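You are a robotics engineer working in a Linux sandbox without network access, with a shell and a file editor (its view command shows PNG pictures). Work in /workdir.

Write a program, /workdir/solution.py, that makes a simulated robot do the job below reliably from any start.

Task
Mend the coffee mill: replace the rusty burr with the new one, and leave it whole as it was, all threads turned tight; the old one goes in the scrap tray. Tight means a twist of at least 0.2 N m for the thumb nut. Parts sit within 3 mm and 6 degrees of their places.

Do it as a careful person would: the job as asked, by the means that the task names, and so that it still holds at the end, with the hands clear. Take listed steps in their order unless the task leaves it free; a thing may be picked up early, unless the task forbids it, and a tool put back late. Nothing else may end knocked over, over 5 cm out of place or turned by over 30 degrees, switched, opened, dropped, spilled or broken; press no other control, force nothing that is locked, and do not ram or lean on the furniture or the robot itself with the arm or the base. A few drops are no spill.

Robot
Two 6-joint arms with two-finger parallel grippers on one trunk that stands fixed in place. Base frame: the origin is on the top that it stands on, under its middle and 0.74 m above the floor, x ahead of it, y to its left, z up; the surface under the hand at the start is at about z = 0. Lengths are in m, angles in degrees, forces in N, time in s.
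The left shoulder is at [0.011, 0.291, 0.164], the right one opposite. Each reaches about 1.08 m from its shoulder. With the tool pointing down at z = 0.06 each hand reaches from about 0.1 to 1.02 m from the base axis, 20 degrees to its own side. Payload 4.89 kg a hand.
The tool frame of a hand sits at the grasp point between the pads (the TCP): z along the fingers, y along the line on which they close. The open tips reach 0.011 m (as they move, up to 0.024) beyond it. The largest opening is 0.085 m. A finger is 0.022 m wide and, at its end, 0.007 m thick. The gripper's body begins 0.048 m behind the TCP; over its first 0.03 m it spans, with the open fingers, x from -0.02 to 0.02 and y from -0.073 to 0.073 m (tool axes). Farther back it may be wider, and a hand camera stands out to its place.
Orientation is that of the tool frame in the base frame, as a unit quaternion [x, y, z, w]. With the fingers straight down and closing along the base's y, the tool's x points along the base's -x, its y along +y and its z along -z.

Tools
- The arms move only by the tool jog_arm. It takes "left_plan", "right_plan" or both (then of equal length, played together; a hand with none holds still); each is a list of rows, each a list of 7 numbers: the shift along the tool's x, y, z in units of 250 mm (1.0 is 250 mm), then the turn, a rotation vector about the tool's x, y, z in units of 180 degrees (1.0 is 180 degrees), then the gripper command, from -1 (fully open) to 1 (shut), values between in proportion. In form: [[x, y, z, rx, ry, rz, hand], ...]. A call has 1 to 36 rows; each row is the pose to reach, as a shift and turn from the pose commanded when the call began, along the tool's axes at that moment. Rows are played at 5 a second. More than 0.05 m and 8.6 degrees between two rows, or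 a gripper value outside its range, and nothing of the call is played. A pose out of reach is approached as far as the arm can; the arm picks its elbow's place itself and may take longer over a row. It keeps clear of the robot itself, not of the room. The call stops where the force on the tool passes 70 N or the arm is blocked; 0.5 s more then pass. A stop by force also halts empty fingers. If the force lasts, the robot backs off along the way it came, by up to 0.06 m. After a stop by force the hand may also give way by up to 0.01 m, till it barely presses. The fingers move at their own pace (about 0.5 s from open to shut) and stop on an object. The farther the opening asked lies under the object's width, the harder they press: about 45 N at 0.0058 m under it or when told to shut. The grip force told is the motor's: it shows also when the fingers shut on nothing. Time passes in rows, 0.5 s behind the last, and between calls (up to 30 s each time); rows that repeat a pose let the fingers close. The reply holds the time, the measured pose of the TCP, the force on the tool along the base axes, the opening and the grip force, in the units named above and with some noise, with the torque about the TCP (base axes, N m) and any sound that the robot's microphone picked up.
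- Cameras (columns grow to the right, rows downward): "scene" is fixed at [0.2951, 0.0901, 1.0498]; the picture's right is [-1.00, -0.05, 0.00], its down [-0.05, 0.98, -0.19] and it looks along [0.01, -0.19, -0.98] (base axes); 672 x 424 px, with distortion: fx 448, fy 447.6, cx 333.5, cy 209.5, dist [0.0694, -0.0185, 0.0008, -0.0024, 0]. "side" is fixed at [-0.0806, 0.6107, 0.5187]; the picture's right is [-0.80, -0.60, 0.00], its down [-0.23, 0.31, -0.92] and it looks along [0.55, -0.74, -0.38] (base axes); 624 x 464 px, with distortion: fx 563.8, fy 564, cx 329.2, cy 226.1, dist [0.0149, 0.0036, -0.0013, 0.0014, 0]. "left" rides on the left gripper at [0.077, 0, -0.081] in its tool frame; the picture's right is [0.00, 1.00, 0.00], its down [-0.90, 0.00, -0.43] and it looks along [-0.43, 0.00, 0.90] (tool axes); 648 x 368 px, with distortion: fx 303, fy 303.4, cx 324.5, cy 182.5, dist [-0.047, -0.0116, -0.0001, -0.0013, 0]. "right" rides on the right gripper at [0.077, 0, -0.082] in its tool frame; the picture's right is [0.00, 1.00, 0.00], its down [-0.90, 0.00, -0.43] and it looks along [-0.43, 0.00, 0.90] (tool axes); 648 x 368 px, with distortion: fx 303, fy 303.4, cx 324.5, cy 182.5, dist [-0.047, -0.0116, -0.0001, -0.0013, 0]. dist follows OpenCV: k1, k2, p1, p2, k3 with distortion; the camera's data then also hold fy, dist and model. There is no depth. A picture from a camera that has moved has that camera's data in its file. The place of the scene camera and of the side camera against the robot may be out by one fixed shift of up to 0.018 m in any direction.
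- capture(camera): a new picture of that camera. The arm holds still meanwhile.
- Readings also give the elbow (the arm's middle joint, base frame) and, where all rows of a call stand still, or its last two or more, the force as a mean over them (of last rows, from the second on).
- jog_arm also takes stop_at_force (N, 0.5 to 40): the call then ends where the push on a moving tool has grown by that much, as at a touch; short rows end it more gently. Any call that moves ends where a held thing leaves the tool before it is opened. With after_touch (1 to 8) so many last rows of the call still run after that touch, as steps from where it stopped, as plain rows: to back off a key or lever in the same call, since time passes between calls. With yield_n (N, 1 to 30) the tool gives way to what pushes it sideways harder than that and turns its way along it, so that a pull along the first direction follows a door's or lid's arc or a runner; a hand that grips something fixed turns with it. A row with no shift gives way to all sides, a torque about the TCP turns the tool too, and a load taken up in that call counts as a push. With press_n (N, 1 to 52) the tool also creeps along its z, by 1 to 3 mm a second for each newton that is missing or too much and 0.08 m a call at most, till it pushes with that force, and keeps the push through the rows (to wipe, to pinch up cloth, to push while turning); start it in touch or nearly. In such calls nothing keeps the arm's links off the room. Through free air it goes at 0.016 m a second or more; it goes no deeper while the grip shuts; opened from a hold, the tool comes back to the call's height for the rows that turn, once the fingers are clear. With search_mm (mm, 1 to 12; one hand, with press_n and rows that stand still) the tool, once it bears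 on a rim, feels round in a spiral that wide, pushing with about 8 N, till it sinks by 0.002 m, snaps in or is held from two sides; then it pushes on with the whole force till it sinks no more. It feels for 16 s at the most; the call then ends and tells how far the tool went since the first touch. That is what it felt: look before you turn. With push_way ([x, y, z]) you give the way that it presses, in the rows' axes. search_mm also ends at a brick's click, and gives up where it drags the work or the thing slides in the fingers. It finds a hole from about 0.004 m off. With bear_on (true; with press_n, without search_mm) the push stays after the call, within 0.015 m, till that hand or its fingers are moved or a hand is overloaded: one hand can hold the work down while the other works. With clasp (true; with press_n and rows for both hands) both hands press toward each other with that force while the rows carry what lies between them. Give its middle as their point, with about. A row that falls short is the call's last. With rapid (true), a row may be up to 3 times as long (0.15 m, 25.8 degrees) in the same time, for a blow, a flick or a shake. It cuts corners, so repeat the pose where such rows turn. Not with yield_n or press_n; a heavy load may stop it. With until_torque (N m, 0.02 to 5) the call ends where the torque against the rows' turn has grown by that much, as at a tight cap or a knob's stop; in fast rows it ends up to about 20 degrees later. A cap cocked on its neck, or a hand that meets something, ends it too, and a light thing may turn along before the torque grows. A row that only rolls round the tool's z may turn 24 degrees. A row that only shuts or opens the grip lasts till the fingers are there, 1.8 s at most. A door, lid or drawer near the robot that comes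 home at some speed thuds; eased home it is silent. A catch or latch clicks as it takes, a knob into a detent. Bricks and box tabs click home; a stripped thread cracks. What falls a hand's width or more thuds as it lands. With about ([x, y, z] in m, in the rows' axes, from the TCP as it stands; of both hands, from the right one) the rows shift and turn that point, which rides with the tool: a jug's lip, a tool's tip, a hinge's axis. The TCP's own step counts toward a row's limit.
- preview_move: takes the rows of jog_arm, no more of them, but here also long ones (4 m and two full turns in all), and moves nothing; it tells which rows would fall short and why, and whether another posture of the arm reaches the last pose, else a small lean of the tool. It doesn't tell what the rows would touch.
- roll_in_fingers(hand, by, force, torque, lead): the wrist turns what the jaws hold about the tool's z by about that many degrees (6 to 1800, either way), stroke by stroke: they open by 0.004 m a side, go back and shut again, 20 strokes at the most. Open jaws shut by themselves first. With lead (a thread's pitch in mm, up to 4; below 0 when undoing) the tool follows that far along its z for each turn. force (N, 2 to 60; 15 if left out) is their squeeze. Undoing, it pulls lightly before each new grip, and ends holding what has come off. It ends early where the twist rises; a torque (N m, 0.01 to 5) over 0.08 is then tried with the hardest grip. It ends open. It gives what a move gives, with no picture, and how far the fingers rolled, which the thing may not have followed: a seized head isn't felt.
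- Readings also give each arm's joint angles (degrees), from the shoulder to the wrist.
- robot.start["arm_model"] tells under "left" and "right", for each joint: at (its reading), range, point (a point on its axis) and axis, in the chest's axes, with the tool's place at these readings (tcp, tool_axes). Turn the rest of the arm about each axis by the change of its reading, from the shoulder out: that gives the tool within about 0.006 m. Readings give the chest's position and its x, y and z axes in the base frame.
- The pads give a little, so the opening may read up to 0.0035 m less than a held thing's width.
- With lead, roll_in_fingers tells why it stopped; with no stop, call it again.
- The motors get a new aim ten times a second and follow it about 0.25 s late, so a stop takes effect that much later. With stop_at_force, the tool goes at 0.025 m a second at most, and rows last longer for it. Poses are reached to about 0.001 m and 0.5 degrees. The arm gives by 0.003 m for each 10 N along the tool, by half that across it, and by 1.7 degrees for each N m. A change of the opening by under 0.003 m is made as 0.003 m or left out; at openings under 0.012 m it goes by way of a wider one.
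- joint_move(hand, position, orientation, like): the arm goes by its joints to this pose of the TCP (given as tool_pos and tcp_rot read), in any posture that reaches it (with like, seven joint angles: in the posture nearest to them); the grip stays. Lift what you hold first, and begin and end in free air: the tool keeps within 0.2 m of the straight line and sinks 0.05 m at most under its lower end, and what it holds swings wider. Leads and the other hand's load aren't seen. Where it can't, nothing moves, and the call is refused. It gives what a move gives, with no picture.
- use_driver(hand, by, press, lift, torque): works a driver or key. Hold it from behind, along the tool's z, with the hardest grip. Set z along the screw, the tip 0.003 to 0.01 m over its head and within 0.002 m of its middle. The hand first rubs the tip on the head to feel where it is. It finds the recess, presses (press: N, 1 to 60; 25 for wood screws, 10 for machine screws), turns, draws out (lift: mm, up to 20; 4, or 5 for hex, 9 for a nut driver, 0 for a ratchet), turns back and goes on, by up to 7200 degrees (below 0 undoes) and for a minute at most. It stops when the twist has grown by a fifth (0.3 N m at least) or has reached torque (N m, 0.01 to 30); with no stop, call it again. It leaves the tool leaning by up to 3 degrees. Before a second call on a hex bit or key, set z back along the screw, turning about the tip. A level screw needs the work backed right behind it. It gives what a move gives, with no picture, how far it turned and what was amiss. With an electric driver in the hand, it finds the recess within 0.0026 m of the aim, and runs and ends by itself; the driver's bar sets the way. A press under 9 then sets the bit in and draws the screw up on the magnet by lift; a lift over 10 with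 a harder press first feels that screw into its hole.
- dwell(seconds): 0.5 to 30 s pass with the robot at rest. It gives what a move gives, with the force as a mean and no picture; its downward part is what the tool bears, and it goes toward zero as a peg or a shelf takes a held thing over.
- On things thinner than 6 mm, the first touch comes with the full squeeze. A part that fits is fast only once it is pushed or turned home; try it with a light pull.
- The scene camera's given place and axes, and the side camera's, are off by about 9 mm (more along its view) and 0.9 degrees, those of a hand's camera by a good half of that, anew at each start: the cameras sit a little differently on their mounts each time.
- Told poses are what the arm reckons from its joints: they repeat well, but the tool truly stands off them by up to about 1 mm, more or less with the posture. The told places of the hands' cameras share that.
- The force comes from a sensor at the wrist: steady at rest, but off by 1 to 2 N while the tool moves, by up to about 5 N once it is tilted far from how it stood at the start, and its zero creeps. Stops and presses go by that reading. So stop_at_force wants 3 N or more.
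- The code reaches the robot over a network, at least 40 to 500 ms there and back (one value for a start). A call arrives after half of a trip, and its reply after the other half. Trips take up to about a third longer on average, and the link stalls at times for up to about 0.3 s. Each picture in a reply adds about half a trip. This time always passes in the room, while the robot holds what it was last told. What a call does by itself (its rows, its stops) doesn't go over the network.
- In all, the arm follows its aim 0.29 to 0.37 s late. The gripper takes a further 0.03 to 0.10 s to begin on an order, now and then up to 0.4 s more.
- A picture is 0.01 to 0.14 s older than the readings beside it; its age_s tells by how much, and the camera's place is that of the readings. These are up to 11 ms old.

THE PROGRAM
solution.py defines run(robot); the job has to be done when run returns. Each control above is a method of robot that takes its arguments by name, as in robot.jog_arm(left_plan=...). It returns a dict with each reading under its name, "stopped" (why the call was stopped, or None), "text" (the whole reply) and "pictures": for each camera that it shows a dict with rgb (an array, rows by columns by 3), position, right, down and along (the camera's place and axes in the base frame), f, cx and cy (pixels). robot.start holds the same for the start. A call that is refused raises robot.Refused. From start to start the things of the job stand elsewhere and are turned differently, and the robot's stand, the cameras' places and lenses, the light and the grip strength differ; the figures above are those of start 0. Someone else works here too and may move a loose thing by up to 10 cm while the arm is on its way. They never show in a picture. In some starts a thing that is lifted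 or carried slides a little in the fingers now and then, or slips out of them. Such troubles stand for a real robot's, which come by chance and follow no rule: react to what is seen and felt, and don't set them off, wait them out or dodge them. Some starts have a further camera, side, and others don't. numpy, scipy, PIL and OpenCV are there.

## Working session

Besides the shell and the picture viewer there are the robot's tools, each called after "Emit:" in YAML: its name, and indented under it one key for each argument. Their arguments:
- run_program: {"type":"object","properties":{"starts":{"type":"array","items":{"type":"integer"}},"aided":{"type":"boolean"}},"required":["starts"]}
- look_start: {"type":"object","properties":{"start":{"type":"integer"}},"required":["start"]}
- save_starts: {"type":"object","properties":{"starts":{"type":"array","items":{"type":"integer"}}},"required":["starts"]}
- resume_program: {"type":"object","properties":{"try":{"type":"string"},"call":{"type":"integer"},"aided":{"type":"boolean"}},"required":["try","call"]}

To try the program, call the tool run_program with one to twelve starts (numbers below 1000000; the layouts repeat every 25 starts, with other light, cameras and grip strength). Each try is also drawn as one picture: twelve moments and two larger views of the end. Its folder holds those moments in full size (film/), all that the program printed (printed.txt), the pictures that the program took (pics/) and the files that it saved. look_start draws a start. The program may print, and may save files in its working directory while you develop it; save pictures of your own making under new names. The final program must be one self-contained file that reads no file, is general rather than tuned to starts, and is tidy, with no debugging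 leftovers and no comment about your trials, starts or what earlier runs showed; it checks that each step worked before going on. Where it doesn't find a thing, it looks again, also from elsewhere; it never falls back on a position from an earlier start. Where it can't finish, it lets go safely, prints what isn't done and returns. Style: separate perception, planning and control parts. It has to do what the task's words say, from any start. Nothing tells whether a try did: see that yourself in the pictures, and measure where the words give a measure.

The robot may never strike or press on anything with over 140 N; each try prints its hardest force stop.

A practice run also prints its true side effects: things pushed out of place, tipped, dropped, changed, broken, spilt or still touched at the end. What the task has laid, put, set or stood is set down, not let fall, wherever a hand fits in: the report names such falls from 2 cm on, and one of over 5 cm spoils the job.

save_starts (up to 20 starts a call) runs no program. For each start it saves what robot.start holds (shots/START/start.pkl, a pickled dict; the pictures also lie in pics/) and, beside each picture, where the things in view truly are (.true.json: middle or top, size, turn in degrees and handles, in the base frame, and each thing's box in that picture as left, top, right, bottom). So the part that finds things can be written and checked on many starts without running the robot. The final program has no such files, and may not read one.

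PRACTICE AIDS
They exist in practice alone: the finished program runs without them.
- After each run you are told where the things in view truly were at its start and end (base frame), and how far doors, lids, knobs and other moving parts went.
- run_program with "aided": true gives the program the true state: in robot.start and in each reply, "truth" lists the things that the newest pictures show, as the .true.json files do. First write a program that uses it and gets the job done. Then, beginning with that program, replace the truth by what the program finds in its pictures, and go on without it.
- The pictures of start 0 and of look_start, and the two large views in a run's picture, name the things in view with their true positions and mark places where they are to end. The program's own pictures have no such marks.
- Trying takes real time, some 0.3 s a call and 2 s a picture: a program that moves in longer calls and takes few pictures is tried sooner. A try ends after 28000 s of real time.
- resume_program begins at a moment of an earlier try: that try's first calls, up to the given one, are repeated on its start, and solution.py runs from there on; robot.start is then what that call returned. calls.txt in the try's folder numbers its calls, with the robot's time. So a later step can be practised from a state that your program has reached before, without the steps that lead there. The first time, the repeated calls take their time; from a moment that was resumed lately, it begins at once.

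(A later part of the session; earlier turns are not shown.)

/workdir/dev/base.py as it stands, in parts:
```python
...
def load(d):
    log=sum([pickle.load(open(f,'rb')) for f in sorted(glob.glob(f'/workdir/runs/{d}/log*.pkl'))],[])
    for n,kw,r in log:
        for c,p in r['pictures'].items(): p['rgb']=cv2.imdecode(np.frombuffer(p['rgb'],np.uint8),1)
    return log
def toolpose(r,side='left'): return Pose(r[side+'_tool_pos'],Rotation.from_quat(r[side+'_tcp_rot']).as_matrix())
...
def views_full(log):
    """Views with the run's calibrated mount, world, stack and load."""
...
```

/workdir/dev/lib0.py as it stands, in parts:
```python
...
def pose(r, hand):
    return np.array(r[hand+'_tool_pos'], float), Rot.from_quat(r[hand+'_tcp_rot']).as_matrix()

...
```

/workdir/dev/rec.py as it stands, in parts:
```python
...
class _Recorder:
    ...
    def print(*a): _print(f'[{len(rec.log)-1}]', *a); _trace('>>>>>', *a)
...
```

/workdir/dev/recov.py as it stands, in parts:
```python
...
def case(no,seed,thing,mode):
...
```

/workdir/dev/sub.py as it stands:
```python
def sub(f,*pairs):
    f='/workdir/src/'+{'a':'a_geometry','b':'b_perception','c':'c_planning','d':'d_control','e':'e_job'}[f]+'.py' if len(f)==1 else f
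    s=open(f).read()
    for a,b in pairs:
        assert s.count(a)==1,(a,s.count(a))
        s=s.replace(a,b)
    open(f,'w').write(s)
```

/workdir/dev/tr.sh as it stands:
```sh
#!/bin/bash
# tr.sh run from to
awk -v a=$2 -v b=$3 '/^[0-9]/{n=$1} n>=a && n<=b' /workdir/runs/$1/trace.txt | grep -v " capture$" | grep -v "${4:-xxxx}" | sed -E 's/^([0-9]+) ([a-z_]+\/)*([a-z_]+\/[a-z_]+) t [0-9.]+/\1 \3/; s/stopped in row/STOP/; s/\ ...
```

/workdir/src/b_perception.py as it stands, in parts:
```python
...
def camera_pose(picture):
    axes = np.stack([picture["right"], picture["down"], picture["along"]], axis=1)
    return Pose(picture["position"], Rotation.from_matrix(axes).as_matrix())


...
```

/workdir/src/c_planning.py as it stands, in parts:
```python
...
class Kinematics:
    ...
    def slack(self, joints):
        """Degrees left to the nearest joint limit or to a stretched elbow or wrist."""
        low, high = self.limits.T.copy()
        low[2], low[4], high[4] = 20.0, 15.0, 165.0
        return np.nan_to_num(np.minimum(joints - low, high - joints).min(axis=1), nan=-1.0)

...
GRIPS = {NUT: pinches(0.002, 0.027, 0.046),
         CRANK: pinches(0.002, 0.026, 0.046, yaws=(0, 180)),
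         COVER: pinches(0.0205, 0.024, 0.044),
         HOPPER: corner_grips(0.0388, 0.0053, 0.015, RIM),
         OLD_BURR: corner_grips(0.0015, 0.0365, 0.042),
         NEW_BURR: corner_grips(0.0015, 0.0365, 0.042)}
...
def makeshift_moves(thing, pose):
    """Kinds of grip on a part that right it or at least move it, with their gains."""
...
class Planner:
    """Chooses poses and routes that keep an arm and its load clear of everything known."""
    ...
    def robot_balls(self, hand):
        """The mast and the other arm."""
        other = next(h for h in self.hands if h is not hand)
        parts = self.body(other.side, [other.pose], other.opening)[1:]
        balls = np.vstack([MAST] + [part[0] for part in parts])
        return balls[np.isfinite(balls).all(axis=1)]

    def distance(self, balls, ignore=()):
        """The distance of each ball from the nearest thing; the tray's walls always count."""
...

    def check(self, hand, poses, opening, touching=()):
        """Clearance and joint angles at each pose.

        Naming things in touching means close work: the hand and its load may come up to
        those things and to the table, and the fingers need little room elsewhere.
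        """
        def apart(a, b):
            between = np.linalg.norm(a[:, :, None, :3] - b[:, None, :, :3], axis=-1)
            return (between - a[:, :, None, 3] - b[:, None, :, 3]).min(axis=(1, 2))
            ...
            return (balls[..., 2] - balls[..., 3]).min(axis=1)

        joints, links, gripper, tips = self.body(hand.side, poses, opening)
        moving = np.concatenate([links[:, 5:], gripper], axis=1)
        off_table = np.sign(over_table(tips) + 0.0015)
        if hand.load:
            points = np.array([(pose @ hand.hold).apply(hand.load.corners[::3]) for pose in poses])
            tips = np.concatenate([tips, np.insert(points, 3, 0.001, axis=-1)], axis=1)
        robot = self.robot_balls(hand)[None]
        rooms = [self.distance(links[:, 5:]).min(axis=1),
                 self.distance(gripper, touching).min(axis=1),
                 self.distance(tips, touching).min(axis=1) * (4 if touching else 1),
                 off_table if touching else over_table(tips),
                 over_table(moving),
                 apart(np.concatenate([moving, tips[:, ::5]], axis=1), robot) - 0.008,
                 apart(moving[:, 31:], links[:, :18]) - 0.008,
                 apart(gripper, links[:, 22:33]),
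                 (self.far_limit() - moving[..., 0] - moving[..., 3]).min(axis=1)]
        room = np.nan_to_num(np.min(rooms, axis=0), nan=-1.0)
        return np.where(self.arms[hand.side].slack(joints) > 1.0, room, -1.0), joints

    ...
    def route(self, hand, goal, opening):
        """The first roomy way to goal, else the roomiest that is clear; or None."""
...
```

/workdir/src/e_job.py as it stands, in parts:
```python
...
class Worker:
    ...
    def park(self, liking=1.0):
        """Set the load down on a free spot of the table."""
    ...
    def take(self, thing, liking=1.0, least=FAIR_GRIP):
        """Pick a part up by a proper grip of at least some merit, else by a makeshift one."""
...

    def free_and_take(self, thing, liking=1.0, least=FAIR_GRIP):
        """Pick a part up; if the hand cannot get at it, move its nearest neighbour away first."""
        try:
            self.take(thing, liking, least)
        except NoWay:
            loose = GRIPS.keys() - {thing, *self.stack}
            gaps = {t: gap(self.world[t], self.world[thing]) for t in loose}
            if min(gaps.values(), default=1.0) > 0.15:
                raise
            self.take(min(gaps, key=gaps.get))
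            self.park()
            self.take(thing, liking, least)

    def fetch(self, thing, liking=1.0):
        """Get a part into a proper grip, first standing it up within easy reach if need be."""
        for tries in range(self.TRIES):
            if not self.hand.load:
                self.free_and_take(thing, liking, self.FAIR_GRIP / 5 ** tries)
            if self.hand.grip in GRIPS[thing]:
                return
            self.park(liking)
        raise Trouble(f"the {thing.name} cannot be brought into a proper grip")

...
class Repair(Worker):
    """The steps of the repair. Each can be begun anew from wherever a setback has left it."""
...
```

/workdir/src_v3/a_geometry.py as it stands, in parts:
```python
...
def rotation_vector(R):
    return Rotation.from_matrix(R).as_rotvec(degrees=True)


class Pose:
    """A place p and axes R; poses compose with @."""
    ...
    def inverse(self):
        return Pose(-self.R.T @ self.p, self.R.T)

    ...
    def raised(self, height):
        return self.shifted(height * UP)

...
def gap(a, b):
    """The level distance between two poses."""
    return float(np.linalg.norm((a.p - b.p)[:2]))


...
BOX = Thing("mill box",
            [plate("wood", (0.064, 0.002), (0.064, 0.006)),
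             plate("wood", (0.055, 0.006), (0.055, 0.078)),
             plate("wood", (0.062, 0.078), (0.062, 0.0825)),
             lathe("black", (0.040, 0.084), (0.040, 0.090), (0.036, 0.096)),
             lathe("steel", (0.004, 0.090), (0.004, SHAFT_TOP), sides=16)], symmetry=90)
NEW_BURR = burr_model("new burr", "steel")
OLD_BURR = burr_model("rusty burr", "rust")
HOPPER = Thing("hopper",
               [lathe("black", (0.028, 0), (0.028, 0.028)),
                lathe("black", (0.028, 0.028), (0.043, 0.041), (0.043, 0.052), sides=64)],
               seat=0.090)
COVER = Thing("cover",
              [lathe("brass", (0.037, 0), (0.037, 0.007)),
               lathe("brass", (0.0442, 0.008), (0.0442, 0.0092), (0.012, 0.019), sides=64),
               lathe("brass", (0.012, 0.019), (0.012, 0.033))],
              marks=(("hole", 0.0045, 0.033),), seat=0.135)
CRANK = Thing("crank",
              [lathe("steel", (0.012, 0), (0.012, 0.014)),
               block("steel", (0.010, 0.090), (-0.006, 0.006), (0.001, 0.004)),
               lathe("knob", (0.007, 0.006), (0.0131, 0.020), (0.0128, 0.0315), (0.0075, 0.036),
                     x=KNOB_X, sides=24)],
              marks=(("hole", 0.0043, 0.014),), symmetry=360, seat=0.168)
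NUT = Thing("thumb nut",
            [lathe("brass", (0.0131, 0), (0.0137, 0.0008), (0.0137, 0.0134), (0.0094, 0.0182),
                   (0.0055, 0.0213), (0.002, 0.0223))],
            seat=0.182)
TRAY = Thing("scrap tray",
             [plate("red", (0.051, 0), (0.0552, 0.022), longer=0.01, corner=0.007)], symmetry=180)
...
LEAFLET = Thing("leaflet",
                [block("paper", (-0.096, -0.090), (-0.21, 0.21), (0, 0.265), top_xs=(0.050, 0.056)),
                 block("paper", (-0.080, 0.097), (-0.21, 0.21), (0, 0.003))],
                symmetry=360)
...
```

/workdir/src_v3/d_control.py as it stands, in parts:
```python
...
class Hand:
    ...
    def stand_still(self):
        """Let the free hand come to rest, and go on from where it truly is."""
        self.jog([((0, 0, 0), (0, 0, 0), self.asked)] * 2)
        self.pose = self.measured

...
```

View /tmp/m.png

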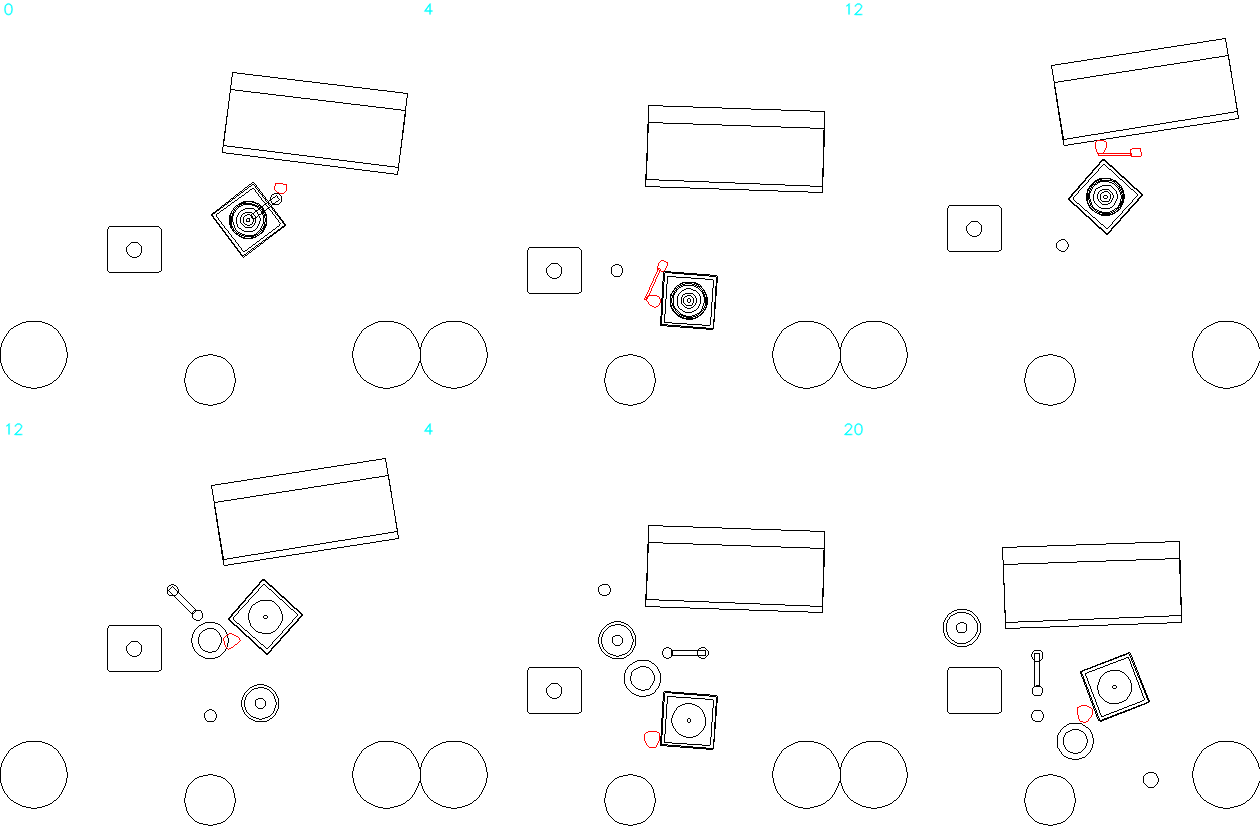

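```bash
cd /workdir && python3 - <<'E'
exec(open('dev/sub.py').read())
s=open('src/e_job.py').read()
a=s.index('    def free_and_take'); b=s.index('    def fetch')
s=s[:a]+'''    def free_and_take(self, thing, liking=1.0, least=FAIR_GRIP):
        """Pick a part up; while the hand cannot get at it, move its neighbours away."""
        loose = [t for t in GRIPS if t is not thing and t not in self.stack]
        gaps = {t: gap(self.world[t], self.world[thing]) for t in loose}
        for neighbour in sorted((t for t in loose if gaps[t] < 0.15), key=gaps.get):
            with suppress(NoWay):
                return self.take(thing, liking, least)
            self.take(neighbour)
            self.planner.bad_spots.append(self.world[thing])
            self.park()
        return self.take(thing, liking, least)

'''+s[b:]
open('src/e_job.py','w').write(s)
E
cat > /tmp/u6.py <<'E'
import sys; sys.argv=sys.argv[:1]
exec(open('/workdir/dev/recov.py').read())
src=open('/workdir/src/c_planning.py').read(); import textwrap
a=src.index('    def check('); b=src.index('        room = np.nan_to_num(np.min(rooms')
exec(textwrap.dedent(src[a:b]+'        return np.array(rooms+[self.arms[hand.side].slack(joints)/1000]).T\n'))
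for no,th,m in ((0,NUT,90),(4,CRANK,102),(12,CRANK,102),(12,NEW_BURR,90),(4,NEW_BURR,118),(20,OLD_BURR,118)):
    r=case(no,1,th,m); print(r[:50])
    if 'FAIL' not in r: continue
    w=F.job; pose=w.world[th]; out=[]
    for kind in makeshift_moves(th,pose):
        g,G=zip(*kind); P=[pose@k.tool for k in G]; rooms=np.minimum(check(w.planner,w.hand,P,G[0].opening,[th]),check(w.planner,w.hand,[p.raised(0.06) for p in P],G[0].opening,[th]))
        out+=[(np.nan_to_num(x,nan=-1).min(),x,p,k) for x,p,k in zip(rooms,P,G)]
    for mn,x,p,k in sorted(out,key=lambda o:-o[0])[:3]: print('  ',np.round(x*1000).astype(int),np.round(p.R[:,2],2),bool(w.planner.route(w.hand,p@Planner.BACK_OFF,k.opening)))
E
OMP_NUM_THREADS=1 python3 /tmp/u6.py
```

```text
FAIL[0,1:no grip reaches the thumb nut]
   [  26   16   70 1000   18  101  263   69  231   28] [ 0.17  0.62 -0.77] False
   [  47   26   84 1000   18  104  264   77  191   16] [ 0.    0.64 -0.77] False
   [  25    9   99 1000   43  135  263   95  189   20] [-0.09  0.33 -0.94] False
nFAIL[4,1:no grip reaches the crank]
   [  96   16    1 1000   38   57  120  144  353   23] [-0.32 -0.56 -0.77] True
   [  96    7    1 1000   19   57  120  144  353   23] [-0.32 -0.56 -0.77] True
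   [  84    9    1 1000   25   25  108  120  410   20] [ 0.09 -0.48 -0.87] True
FAIL[12,1:no grip reaches the crank]
   [  11    2   28 1000   26  157  264   99  144   18] [-0.28  0.34 -0.9 ] True
   [  44    1   79 1000   37  140  263   80  169    8] [-0.2   0.26 -0.94] False
   [  44    1   79 1000   37  140  263  102  169    8] [-0.2   0.26 -0.94] False
nnsRP
nnFAIL[4,1:no grip reaches the new burr]
   [  67   19    3 1000   39    8   97  144  386   19] [-0.32 -0.56 -0.77] True
   [  50    3   49 1000   44    2  192   91  406   39] [ 0.  0. -1.] True
   [  50    3   52 1000   44    2  192  100  406   39] [ 0.  0. -1.] True
nnsRP
```

```bash
cd /workdir && python3 - <<'E'
exec(open('dev/sub.py').read())
sub('e',("            self.planner.bad_spots.append(self.world[thing])\n",""))
sub('c',("""                 self.distance(tips, touching).min(axis=1) * (4 if touching else 1),
""","""                 4 * at_tips + 0.006 if touching else at_tips,
"""),("""        robot = self.robot_balls(hand)[None]
""","""        robot, at_tips = self.robot_balls(hand)[None], self.distance(tips, touching).min(axis=1)
"""))
E
cat > dev/mkresume.py <<'E'
"""mkresume.py run first_step calls...: writes dev/resume.py"""
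exec(open('/workdir/dev/base.py').read())
log=load(sys.argv[1]); V=views_full(log); st=log[0][2]; S={}
for c in map(int,sys.argv[3:]):
    v=V[max(k for k in V if k<=c)]
    S[tuple(log[c][2]['left_tool_pos'])]=({t.name:(p.p.tolist(),p.R.tolist()) for t,p in v.world.items()},[t.name for t in v.stack])
v0=next(v for v in V.values() if TRAY in v.world)
open('/workdir/dev/resume.py','w').write(f'''
_S = {S!r}
_steps = Repair.steps
def _resumed(self):
    by = {{t.name: t for t in (BOX, NEW_BURR, OLD_BURR, HOPPER, COVER, CRANK, NUT, TRAY, LEAFLET)}}
    W, K = _S[min(_S, key=lambda p: np.linalg.norm(self.hand.pose.p - p))]
    self.world.update({{by[n]: Pose(p, np.array(R)) for n, (p, R) in W.items()}}); self.stack[:] = [by[n] for n in K]
    self.hand.mount = Pose({v.mount.p.tolist()}, np.array({v.mount.R.tolist()})); self.crank_yaw = {v0.world[CRANK].yaw-v0.world[BOX].yaw}
    self.missing = next((t for t, p in self.world.items() if p.tilt > 10), None)
    return _steps(self)[{sys.argv[2]}]
Repair.steps = _resumed
_run1 = run
def run(robot):
    robot.start.setdefault('arm_model', {st['arm_model']!r}); robot.start.setdefault('chest position', {st['chest position']!r}); robot.start.setdefault('pictures', {{}})
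    _run1(robot)
''')
E
python3 dev/mkresume.py 023_start324 9:10 177 224 271 316 && dev/build.sh src/e_job.py dev/rec.py dev/resume.py
```

```text
2230 solution.py
```

Emit:
resume_program:
  try: "023_start324"
  call: 177

```text
start 324: the program ran to its end; ended at 709 s after 94 calls; force stops 0; side effects: none; picture: runs/024_start324/film.png
truly, at the start (base frame, m): coffee mill box middle [0.274, -0.146, 0.096], turned -114.0 degrees; new burr middle [0.2, -0.285, 0.014], turned 127.0 degrees; mill hopper middle [0.274, -0.146, 0.116], turned -114.0 degrees; hopper cover middle [0.274, -0.146, 0.152], turned -114.0 degrees; mill crank middle [0.257, -0.184, 0.186], turned -114.0 degrees; thumb nut middle [0.274, -0.146, 0.193], turned -114.0 degrees; scrap tray top [0.21, 0.23, 0.004], turned -90.0 degrees; leaflet middle [0.52, -0.152, 0.133], turned -80.0 degrees
truly, at the end (base frame, m): coffee mill box middle [0.274, -0.146, 0.096], turned -114.0 degrees; new burr middle [0.275, -0.146, 0.104], turned 119.0 degrees; mill hopper middle [0.273, -0.145, 0.116], turned -115.0 degrees; hopper cover middle [0.274, -0.146, 0.152], turned -114.0 degrees; mill crank middle [0.26, -0.186, 0.183], turned -110.0 degrees; thumb nut middle [0.231, 0.028, 0.011], turned 72.0 degrees; rusty burr middle [0.212, 0.23, 0.018], turned -151.0 degrees; scrap tray top [0.21, 0.23, 0.004], turned -90.0 degrees; leaflet middle [0.52, -0.152, 0.133], turned -80.0 degrees
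[14] Trying again: the crank did not sit between the fingers as it should.
[72] Trying again: the mill box did not take the crank down to its seat.
[92] The mill is mended.
```

```bash
cd /workdir && dev/tr.sh 024_start324 1 94 "find \(coffee\|scrap\|leaf\|new\|thumb\|hopper\|cover\|rusty\)\|look_round" | cut -c1-135 | sed -E 's/ Tz [-0-9.]+//'; tail -n 1 /tmp/a.txt
```

```text
  fallen crank True u0.70 [0.3454, 0.1891, 0.0171] y106.8 t161.2
9 reach_round/go_to_best l [0.2938, 0.1112, 0.0854] F [0.3, -1.4, -2.6] w 0.0403 g 0.0
10 reach_round/slide l [0.295, 0.1117, 0.0855] F [-0.2, -1.0, -2.5] w 0.0403 g 0.1
11 reach_round/slide l [0.3295, 0.1053, 0.0376] F [0.4, -1.9, -2.0] w 0.0403 g 0.0
12 pick/set_opening l [0.3295, 0.1053, 0.0375] F [0.0, -1.5, -1.8] w 0.0 g 32.7 STOP 1 (left hand): the held thing left the too
13 pick/set_opening l [0.3295, 0.1053, 0.0375] F [-0.1, -1.5, -1.7] w 0.04 g 0.1
14 pick/slide l [0.295, 0.1122, 0.0855] F [0.5, -2.2, -2.8] w 0.04 g 0.1
>>>>> Trying again: the crank did not sit between the fingers as it should.
  fallen crank True u0.68 [0.4028, 0.2236, 0.0163] y-61.4 t73.5
  fallen crank True u0.73 [0.4032, 0.2253, 0.0116] y-56.9 t75.0
27 reach_round/go_to_best l [0.4172, 0.1349, 0.0959] F [0.4, 0.0, -1.0] w 0.04 g 0.0
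28 reach_round/slide l [0.4173, 0.135, 0.0959] F [1.0, -0.2, -0.7] w 0.04 g 0.1
29 reach_round/slide l [0.4258, 0.1402, 0.0366] F [-0.3, -0.9, -0.9] w 0.04 g 0.0
30 pick/set_opening l [0.4258, 0.1402, 0.0368] F [0.4, -0.8, -0.6] w 0.026 g 43.8
31 take_up/slide l [0.4218, 0.1381, 0.0964] F [0.1, -1.5, -1.0] w 0.026 g 44.1
32 carry_over/go_to_best l [0.4629, 0.1554, 0.101] F [-0.2, 1.3, -1.5] w 0.026 g 43.6
  load crank u0.79 slip [-0.1, -0.7, -0.3] [-0.7, 1.9, 2.2] [0.38, 0.1506, 0.064] y-2.2 t18.2
34 lower_to/slide l [0.4636, 0.156, 0.0687] F [-0.7, 1.3, -1.4] w 0.026 g 43.0
35 lower_to/slide l [0.4636, 0.1558, 0.0414] F [0.6, 1.1, -0.2] w 0.026 g 43.8 STOP 9 
36 let_go/set_opening l [0.4636, 0.1557, 0.0413] F [0.4, 1.1, -0.6] w 0.0395 g 0.0
37 leave/slide l [0.4633, 0.199, 0.0835] F [0.4, 0.4, -1.3] w 0.04 g 0.2
  fallen crank True u0.73 [0.382, 0.1499, 0.0039] y-2.4 t0.0
45 reach_round/go_to_best l [0.3819, 0.15, 0.0894] F [0.7, 0.2, -0.2] w 0.0459 g 0.2
  find crank True u0.73 [0.3824, 0.1503, 0.0039] y-2.9 t0.0
47 reach_round/slide l [0.3829, 0.1506, 0.0896] F [0.5, -0.4, -0.6] w 0.0459 g 0.1
48 reach_round/slide l [0.3825, 0.1506, 0.0293] F [0.1, 0.5, 0.5] w 0.0459 g 0.1
  find crank True u0.67 [0.3815, 0.1507, 0.0039] y-3.2 t0.0
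50 reach_round/slide l [0.3805, 0.15, 0.0293] F [0.1, 0.6, -1.0] w 0.0459 g 0.0
51 pick/set_opening l [0.3805, 0.1501, 0.0293] F [-0.1, 0.2, -0.8] w 0.026 g 44.0
52 take_up/slide l [0.3803, 0.1502, 0.0895] F [0.4, 0.3, -1.2] w 0.026 g 43.4
53 carry_over/go_to_best l [0.2743, -0.1463, 0.239] F [0.0, -0.2, -1.2] w 0.026 g 43.9
  find mill box True u0.82 [0.2742, -0.1488, 0.0] y-24.2 t0.0
  load crank u0.86 slip [2.0, -0.3, 0.4] [-0.0, 0.5, -0.3] [0.2763, -0.1469, 0.2133] y-108.6 t0.6
55 put_on/slide l [0.2741, -0.1494, 0.2233] F [-0.7, -0.6, -0.7] w 0.026 g 44.2
56 work_down/slide l [0.2741, -0.1498, 0.2218] F [0.6, -0.1, 0.1] w 0.026 g 43.6 STOP 3 
57 work_down/feel_for_hole l [0.2741, -0.1448, 0.1985] F [0.8, 0.2, 0.4] w 0.026 g 43.5 went: [0.0, 0.005, -0.0233] STOP 3 (lef
58 work_down/slide l [0.2741, -0.1449, 0.1985] F [0.8, 0.1, 0.2] w 0.026 g 43.5 STOP 3 
59 work_down/feel_for_hole l [0.2744, -0.1448, 0.1984] F [-0.2, -0.2, 0.1] w 0.026 g 44.0 went: [0.0002, 0.0, -0.0001] STOP 3 (
60 work_down/slide l [0.2743, -0.1448, 0.1981] F [0.2, -0.9, -1.2] w 0.026 g 43.5 STOP 3 
61 work_down/feel_for_hole l [0.2746, -0.1439, 0.1975] F [-3.5, -5.5, 4.5] w 0.026 g 43.7 went: [0.0005, 0.001, -0.0004]
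62 work_down/slide l [0.2746, -0.1437, 0.1973] F [-2.8, -1.2, 1.4] w 0.026 g 43.5 STOP 3 
63 lift_off_shaft/slide l [0.276, -0.1425, 0.2217] F [0.0, 0.0, -0.7] w 0.026 g 43.7
64 lift_off_shaft/slide l [0.276, -0.1422, 0.2404] F [0.1, -0.6, -0.8] w 0.026 g 44.1
65 carry_over/go_to_best l [0.3222, 0.0915, 0.0885] F [0.1, -0.1, -0.5] w 0.026 g 43.6
  load crank u0.88 slip [-0.1, -0.0, -0.0] [-0.0, 0.4, -0.3] [0.3239, 0.0911, 0.0627] y-89.5 t1.1
67 lower_to/slide l [0.3216, 0.0905, 0.0569] F [0.8, 0.0, -1.1] w 0.026 g 43.8
68 lower_to/slide l [0.3214, 0.0904, 0.0291] F [0.1, 0.3, 0.2] w 0.026 g 43.6 STOP 9 
69 lower_to/slide l [0.3213, 0.0904, 0.0291] F [0.2, -0.9, 0.1] w 0.026 g 42.9 STOP 2 
70 let_go/set_opening l [0.3215, 0.0905, 0.029] F [1.1, -0.1, -0.5] w 0.0459 g 0.1
71 leave/slide l [0.3219, 0.0909, 0.089] F [0.1, -0.9, -1.0] w 0.0459 g 0.1
  find crank True u0.77 [0.3233, 0.0865, 0.0] y-89.7 t0.0
>>>>> Trying again: the mill box did not take the crank down to its seat.
  find crank True u0.82 [0.3216, 0.0861, 0.0] y-89.6 t0.0
  find mill box True u0.83 [0.2741, -0.1495, 0.0] y-24.2 t0.0
75 reach_round/go_to_best l [0.3212, 0.0866, 0.0856] F [0.7, -0.4, -1.0] w 0.0459 g 0.0
  find crank True u0.74 [0.3233, 0.0865, 0.0] y-89.8 t0.0
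77 reach_round/slide l [0.3236, 0.0858, 0.0855] F [0.0, -0.4, -1.2] w 0.0459 g 0.0
78 reach_round/slide l [0.3238, 0.086, 0.0252] F [0.0, -0.1, -0.1] w 0.0459 g 0.0
  find crank True u0.72 [0.3229, 0.0865, 0.0] y-89.6 t0.0
80 reach_round/slide l [0.3215, 0.0875, 0.0251] F [0.5, -0.5, -0.3] w 0.0459 g 0.1
81 pick/set_opening l [0.3213, 0.088, 0.0252] F [-0.1, -0.9, -0.8] w 0.026 g 43.4
82 take_up/slide l [0.3212, 0.0882, 0.0854] F [0.0, -0.3, -1.2] w 0.026 g 43.7
83 carry_over/go_to_best l [0.2758, -0.1483, 0.2397] F [0.0, -0.6, -0.4] w 0.026 g 43.2
  find mill box True u0.78 [0.2739, -0.1486, 0.0] y-24.2 t0.0
  load crank u0.73 slip [2.5, -0.3, -0.1] [-0.1, 0.7, 0.2] [0.2775, -0.1491, 0.215] y-108.8 t0.5
85 put_on/slide l [0.2749, -0.1497, 0.2231] F [-0.2, 0.4, -0.7] w 0.026 g 44.2
86 work_down/slide l [0.2751, -0.1497, 0.2174] F [0.8, 0.0, 0.7] w 0.026 g 43.7 STOP 4 
87 work_down/feel_for_hole l [0.2735, -0.1473, 0.1933] F [0.1, -0.2, 0.5] w 0.026 g 43.6 went: [-0.0012, 0.0019, -0.0242] STOP 
88 work_down/slide l [0.2734, -0.1473, 0.1933] F [-0.1, -0.1, 0.5] w 0.026 g 43.6 STOP 2 
89 let_go/set_opening l [0.2734, -0.1473, 0.1933] F [0.3, -0.3, -0.1] w 0.0459 g 0.0
90 put_on/slide l [0.2735, -0.1471, 0.2135] F [0.5, -0.1, -1.0] w 0.0459 g 0.0
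91 put_on/slide l [0.2734, -0.1469, 0.2423] F [0.6, 0.3, -1.1] w 0.0459 g 0.1
  crank True u0.88 [0.2742, -0.1487, 0.1694] y-109.4 t7.0
  find crank True u0.00 [0.2742, -0.1487, 0.0] y-24.2 t0.0
>>>>> The mill is mended.
93 withdraw/set_opening l [0.2734, -0.1469, 0.2422] F [0.4, 0.2, -1.4] w 0.054 g 0.1
94 withdraw/go_to_best l [0.2732, -0.1469, 0.3399] F [0.2, 0.6, -0.8] w 0.054 g 0.0
cover 180 RRP RRP RRP RRP RRP RRP RRP RRP RRP RRP RRP RRP RRP RRP RRP RRP RRP RRP RRP RRP RRP RRP RRP RRP RRP 517s
```

```bash
cd /workdir && grep "find mill box" runs/023_start324/trace.txt | tail -12 | cut -c1-70 | sed -n '1~3p'; cat > /tmp/u7.py <<'E'
exec(open('/workdir/dev/base.py').read())
for d,c in (('023_start324',0),('023_start324',177),('024_start324',0),('024_start324',1)):
    log=load(d); r=log[c][2]
    if 'left' not in r['pictures']: print(d,c,'no pic'); continue
    p=r['pictures']['left']; M=toolpose(r).inverse()@camera_pose(p); print(d,c,M.p,rotation_vector(M.R),p['f'],p['cx'],p['cy'],r['left_tool_pos'],r['left_tcp_rot'])
    cv2.imwrite(f'/tmp/{d}_{c}.png',p['rgb'])
E
python3 /tmp/u7.py
```

```text
      find mill box True u0.85 [0.2769, -0.1516, -0.0] y-23.9 t0.0 0.2
      find mill box True u0.84 [0.2746, -0.1465, 0.0] y-23.9 t0.0 0.0s
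      find mill box True u0.90 [0.2771, -0.1493, 0.0] y-24.6 t0.0 0.0s
023_start324 0 [ 0.076  -0.0004 -0.0819] [-19.9574 -20.1095  88.5081] 303.0 324.5 182.5 [0.4716, 0.0474, 0.3887] [-0.001, 1.0, 0.0, 0.0]
023_start324 177 no pic
024_start324 0 no picTraceback (most recent call last):
  File "/tmp/u7.py", line 5, in <module>
    p=r['pictures']['left']; M=toolpose(r).inverse()@camera_pose(p); print(d,c,M.p,rotation_vector(M.R),p['f'],p['cx'],p['cy'],r['left_tool_pos'],r['left_tcp_rot'])
                               ~~~~~~~~^^^
  File "<string>", line 13, in toolpose
KeyError: 'left_tool_pos'
```

```bash
cd /workdir && awk '/^[0-9]/{n=$1; c=$2} /find (mill box|thumb nut|cover|hopper|rusty burr) True/ && /\[0\.2[67]/ && /, -0\.1[45]/ {sub(/.*\//,"",c); printf "%s %s %s\n", n, c, $0}' runs/023_start324/trace.txt | tr -s ' ' | cut -c1-75 | head -50; grep -c "feel_for_hole" runs/023*/trace.txt | tr '\n' ' '; cat > /tmp/u7.py <<'E'
exec(open('/workdir/dev/base.py').read())
for d in sorted(glob.glob('/workdir/runs/023_*')):
    log=pickle.load(open(d+'/log00.pkl','rb')); st=log[0][2]; told=toolpose(st).inverse()@camera_pose(st['pictures']['left'])
    M=Pose(*[r['mount'] for n,k,r in log if 'mount' in r][-1]); D=told.inverse()@M; print(d[-3:],np.round(D.p*1000,1),np.round(rotation_vector(D.R),2))
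E
python3 /tmp/u7.py
```

```text
5 survey find mill box True u0.85 [0.2769, -0.1516, -0.0] y-23.9 t0.0 0.2s
15 spot find thumb nut True u0.86 [0.2743, -0.146, -0.0] y-24.2 t0.0 0.0s
17 spot find thumb nut True u0.86 [0.2739, -0.1461, -0.0] y-24.2 t0.0 0.0s
62 spot find cover True u0.87 [0.2743, -0.1462, 0.0] y-24.0 t0.0 0.0s
64 spot find cover True u0.89 [0.2742, -0.1457, 0.0] y-24.1 t0.0 0.0s
77 spot find hopper True u0.91 [0.2734, -0.1462, 0.0] y-24.0 t0.0 0.0s
79 spot find hopper True u0.92 [0.2736, -0.1461, -0.0] y-23.8 t0.0 0.0s
92 spot find rusty burr True u0.86 [0.2735, -0.1463, 0.0] y-24.2 t0.0 0.0s
94 spot find rusty burr True u0.72 [0.2733, -0.1462, 0.0] y-24.1 t0.0 0.0s
114 spot find mill box True u0.75 [0.2746, -0.146, 0.0] y-24.0 t0.0 0.0s
138 spot find hopper True u0.92 [0.2727, -0.1456, 0.0] y-23.3 t0.0 0.0s
148 spot find mill box True u0.84 [0.2746, -0.1465, 0.0] y-23.9 t0.0 0.0s
156 spot find cover True u0.88 [0.2742, -0.1468, 0.0] y-24.0 t0.0 0.0s
422 spot find mill box True u0.83 [0.2745, -0.1467, 0.0] y-24.1 t0.0 0.0s
440 spot find mill box True u0.78 [0.2741, -0.1466, 0.0] y-24.2 t0.0 0.0s
476 look_round find mill box True u0.90 [0.2771, -0.1493, 0.0] y-24.6 t0.0 
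runs/023_start303/trace.txt:2 runs/023_start308/trace.txt:2 runs/023_start310/trace.txt:3 runs/023_start312/trace.txt:1 runs/023_start313/trace.txt:6 runs/023_start315/trace.txt:0 runs/023_start317/trace.txt:3 runs/023_start318/trace.txt:3 runs/023_start320/trace.txt:2 runs/023_start321/trace.txt:2 runs/023_start322/trace.txt:3 runs/023_start324/trace.txt:3 303 [ 5.5  3.1 -5.8] [ 0.09 -0.12  0.34]
308 [ 3.3 -2.  14.8] [0.12 0.17 0.09]
310 [ 1.4 -2.1  4.6] [-0.38 -0.05  0.35]
312 [-1.3 -1.6  1.1] [0.05 0.29 0.54]
313 [ 4.6 -0.3 16.5] [-0.25  0.23  0.25]
315 [-0.7 -4.7  3.4] [-0.33  0.43 -0.15]
317 [-5.7  0.7  5.1] [-0.37 -0.14 -0.15]
318 [-3.  -3.6  5.3] [ 0.14  0.47 -0.14]
320 [5.  2.4 6.7] [ 0.    0.07 -0.27]
321 [-0.2  2.5 -0.3] [-0.28  0.   -0.27]
322 [ 1.6 -6.1 -5.3] [-0.16  0.42 -0.29]
324 [ 1.6 -2.5 -5.1] [0.13 0.44 0.2 ]
```

```bash
cd /workdir && python3 - <<'E'
exec(open('dev/sub.py').read())
sub('/workdir/dev/mkresume.py',("v0=next(","told=toolpose(st).inverse()@camera_pose(st['pictures']['left'])\nv0=next("),
("    self.missing = next(","    self.hand.told_mount = Pose({told.p.tolist()}, np.array({told.R.tolist()})); self.hand.stand_still()\n    self.missing = next("))
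E
python3 dev/mkresume.py 023_start324 9:10 177 224 271 316 && dev/build.sh src/e_job.py dev/rec.py dev/resume.py
```

```text
2231 solution.py
```

Emit:
resume_program:
  try: "023_start324"
  call: 177

```text
start 324: the program ran to its end; ended at 584 s after 63 calls; force stops 0; side effects: none; picture: runs/025_start324/film.png
truly, at the start (base frame, m): coffee mill box middle [0.274, -0.146, 0.096], turned -114.0 degrees; new burr middle [0.2, -0.285, 0.014], turned 127.0 degrees; mill hopper middle [0.274, -0.146, 0.116], turned -114.0 degrees; hopper cover middle [0.274, -0.146, 0.152], turned -114.0 degrees; mill crank middle [0.257, -0.184, 0.186], turned -114.0 degrees; thumb nut middle [0.274, -0.146, 0.193], turned -114.0 degrees; scrap tray top [0.21, 0.23, 0.004], turned -90.0 degrees; leaflet middle [0.52, -0.152, 0.133], turned -80.0 degrees
truly, at the end (base frame, m): coffee mill box middle [0.274, -0.146, 0.096], turned -114.0 degrees; mill hopper middle [0.273, -0.145, 0.116], turned -115.0 degrees; hopper cover middle [0.274, -0.147, 0.152], turned -114.0 degrees; mill crank middle [0.259, -0.186, 0.183], turned -111.0 degrees; thumb nut middle [0.231, 0.028, 0.011], turned 72.0 degrees; rusty burr middle [0.212, 0.23, 0.018], turned -151.0 degrees; scrap tray top [0.21, 0.23, 0.004], turned -90.0 degrees; leaflet middle [0.52, -0.152, 0.133], turned -80.0 degrees
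[61] The mill is mended.
```

Emit:
resume_program:
  try: "023_start324"
  call: 224

```text
start 324: the program ran to its end; ended at 732 s after 66 calls; force stops 0; side effects: none; picture: runs/026_start324/film.png
truly, at the start (base frame, m): coffee mill box middle [0.274, -0.146, 0.096], turned -114.0 degrees; new burr middle [0.2, -0.285, 0.014], turned 127.0 degrees; mill hopper middle [0.274, -0.146, 0.116], turned -114.0 degrees; hopper cover middle [0.274, -0.146, 0.152], turned -114.0 degrees; mill crank middle [0.257, -0.184, 0.186], turned -114.0 degrees; thumb nut middle [0.274, -0.146, 0.193], turned -114.0 degrees; scrap tray top [0.21, 0.23, 0.004], turned -90.0 degrees; leaflet middle [0.52, -0.152, 0.133], turned -80.0 degrees
truly, at the end (base frame, m): coffee mill box middle [0.274, -0.146, 0.096], turned -114.0 degrees; mill hopper middle [0.273, -0.145, 0.116], turned -115.0 degrees; hopper cover middle [0.274, -0.147, 0.152], turned -114.0 degrees; mill crank middle [0.259, -0.186, 0.183], turned -110.0 degrees; thumb nut middle [0.231, 0.028, 0.011], turned 72.0 degrees; rusty burr middle [0.212, 0.23, 0.018], turned -151.0 degrees; scrap tray top [0.21, 0.23, 0.004], turned -90.0 degrees; leaflet middle [0.52, -0.152, 0.133], turned -80.0 degrees
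[64] The mill is mended.
```

Emit:
resume_program:
  try: "023_start324"
  call: 316

```text
start 324: the program ran to its end; ended at 984 s after 62 calls; force stops 0; side effects: none; picture: runs/027_start324/film.png
truly, at the start (base frame, m): coffee mill box middle [0.274, -0.146, 0.096], turned -114.0 degrees; new burr middle [0.2, -0.285, 0.014], turned 127.0 degrees; mill hopper middle [0.274, -0.146, 0.116], turned -114.0 degrees; hopper cover middle [0.274, -0.146, 0.152], turned -114.0 degrees; mill crank middle [0.257, -0.184, 0.186], turned -114.0 degrees; thumb nut middle [0.274, -0.146, 0.193], turned -114.0 degrees; scrap tray top [0.21, 0.23, 0.004], turned -90.0 degrees; leaflet middle [0.52, -0.152, 0.133], turned -80.0 degrees
truly, at the end (base frame, m): coffee mill box middle [0.274, -0.146, 0.096], turned -114.0 degrees; mill hopper middle [0.273, -0.145, 0.116], turned -115.0 degrees; hopper cover middle [0.274, -0.147, 0.152], turned -114.0 degrees; mill crank middle [0.26, -0.187, 0.183], turned -110.0 degrees; thumb nut middle [0.231, 0.028, 0.011], turned 72.0 degrees; rusty burr middle [0.212, 0.23, 0.018], turned -151.0 degrees; scrap tray top [0.21, 0.23, 0.004], turned -90.0 degrees; leaflet middle [0.52, -0.152, 0.133], turned -80.0 degrees
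[60] The mill is mended.
```

```bash
cd /workdir && for r in 025 026 027; do echo == $r; grep -h "fallen\|pick/set_opening\|let_go\|find mill\|feel_for" runs/${r}_start324/trace.txt | sed -E 's/^([0-9]+) ([a-z_]+\/)*([a-z_]+\/[a-z_]+) t [0-9.]+/\1 \3/; s/ Tz [-0-9.]+//; s/ q6.*//; s/^ +/  /' | cut -c1-100; done
```

```text
== 025
  fallen crank True u0.80 [0.3453, 0.1874, 0.0167] y109.5 t164.7 9.9s
13 pick/set_opening l [0.3289, 0.1022, 0.0314] F [0.3, -1.8, -2.5] w 0.0269 g 44.1
19 let_go/set_opening l [0.2818, 0.0948, 0.0305] F [-2.0, 1.1, 4.1] w 0.04 g 0.0
  fallen crank True u0.71 [0.3554, 0.1439, 0.013] y-139.2 t75.7 30.3s
31 pick/set_opening l [0.2771, 0.1032, 0.0329] F [-0.1, -0.5, -0.1] w 0.0269 g 43.6
37 let_go/set_opening l [0.4143, 0.1264, 0.0401] F [-1.0, 3.5, 0.9] w 0.04 g 0.1
  fallen crank True u0.85 [0.3525, 0.181, 0.0] y-45.5 t0.0 10.0s
50 pick/set_opening l [0.3526, 0.1814, 0.0255] F [0.3, 0.2, -1.1] w 0.026 g 43.5
  find mill box True u0.81 [0.2743, -0.1467, 0.0] y-24.2 t0.0 0.0s
56 work_down/feel_for_hole l [0.2732, -0.147, 0.1941] F [0.2, 0.8, -0.6] w 0.026 g 43.7
58 let_go/set_opening l [0.2732, -0.1469, 0.194] F [0.6, -0.1, -1.0] w 0.0459 g 0.1
== 026
  fallen crank True u0.75 [0.3213, 0.1201, 0.0167] y51.1 t164.8 29.2s
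14 pick/set_opening l [0.2482, 0.07, 0.0298] F [0.1, -0.1, 0.5] w 0.0269 g 43.5
20 let_go/set_opening l [0.279, 0.0531, 0.0313] F [0.3, 2.4, 3.5] w 0.04 g 0.0
  fallen crank True u0.75 [0.3561, 0.0049, 0.0119] y139.2 t74.4 73.8s
31 pick/set_opening l [0.276, 0.0433, 0.0319] F [0.9, -0.9, -0.1] w 0.0269 g 44.4
37 let_go/set_opening l [0.3543, 0.2039, 0.0388] F [-1.7, 2.6, 1.7] w 0.04 g 0.1
  fallen crank True u0.85 [0.3529, 0.1203, 0.0002] y87.4 t0.0 8.8s
52 pick/set_opening l [0.3521, 0.1218, 0.0264] F [0.1, -0.7, -0.6] w 0.026 g 43.8
  find mill box True u0.83 [0.2743, -0.1468, 0.0] y-24.2 t0.0 0.0s
59 work_down/feel_for_hole l [0.2734, -0.1462, 0.1944] F [0.6, -0.7, -0.3] w 0.026 g 43.8
61 let_go/set_opening l [0.2734, -0.1461, 0.1943] F [0.6, -0.4, -0.8] w 0.0459 g 0.0
== 027
  fallen crank True u0.70 [0.326, 0.0722, 0.0169] y66.5 t163.2 43.2s
13 pick/set_opening l [0.2874, -0.0046, 0.0351] F [0.5, -1.4, -1.0] w 0.0269 g 43.8
19 let_go/set_opening l [0.282, 0.0949, 0.0302] F [-1.3, 2.0, 3.6] w 0.0403 g 0.1
  fallen crank True u0.71 [0.3531, 0.1453, 0.0124] y-139.9 t75.1 26.4s
31 pick/set_opening l [0.2745, 0.1057, 0.0326] F [0.5, 0.2, 0.3] w 0.0269 g 43.6
37 let_go/set_opening l [0.4143, 0.1259, 0.0371] F [-1.1, 4.2, 0.7] w 0.04 g 0.1
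  fallen crank True u0.84 [0.3519, 0.1792, 0.0001] y-50.1 t0.0 10.4s
51 pick/set_opening l [0.3512, 0.1789, 0.0249] F [-0.1, 0.2, -0.1] w 0.026 g 44.1
  find mill box True u0.82 [0.2742, -0.1466, 0.0] y-24.2 t0.0 0.0s
57 let_go/set_opening l [0.2736, -0.1463, 0.193] F [0.1, 0.2, -0.6] w 0.0459 g 0.0
```

```bash
cd /workdir && cp -r src src_v4 && dev/build.sh src/e_job.py dev/rec.py && export OMP_NUM_THREADS=1 OPENBLAS_NUM_THREADS=1; (nohup python3 dev/fake.py "range(25)" "[0,1]" 0.03 0.004 q > /tmp/a.txt 2>&1 &); (nohup python3 dev/fake.py "range(25)" "[2,3]" 0.03 0.0 q > /tmp/b.txt 2>&1 &); sleep 500; cat /tmp/a.txt /tmp/b.txt | cut -c1-500
```

```text
2215 solution.py
10 1001 OK calls 158 pics 49 rows 1413 6s least (-0.0013, 'undo_nut/set_aside/park/leave/let_go') ['move mill box [ 0.23 -0.09]', '~the thumb nut has moved.', 'move mill box [ 0.17 -0.04]', 'The mill is mended.']
50 of 50
```

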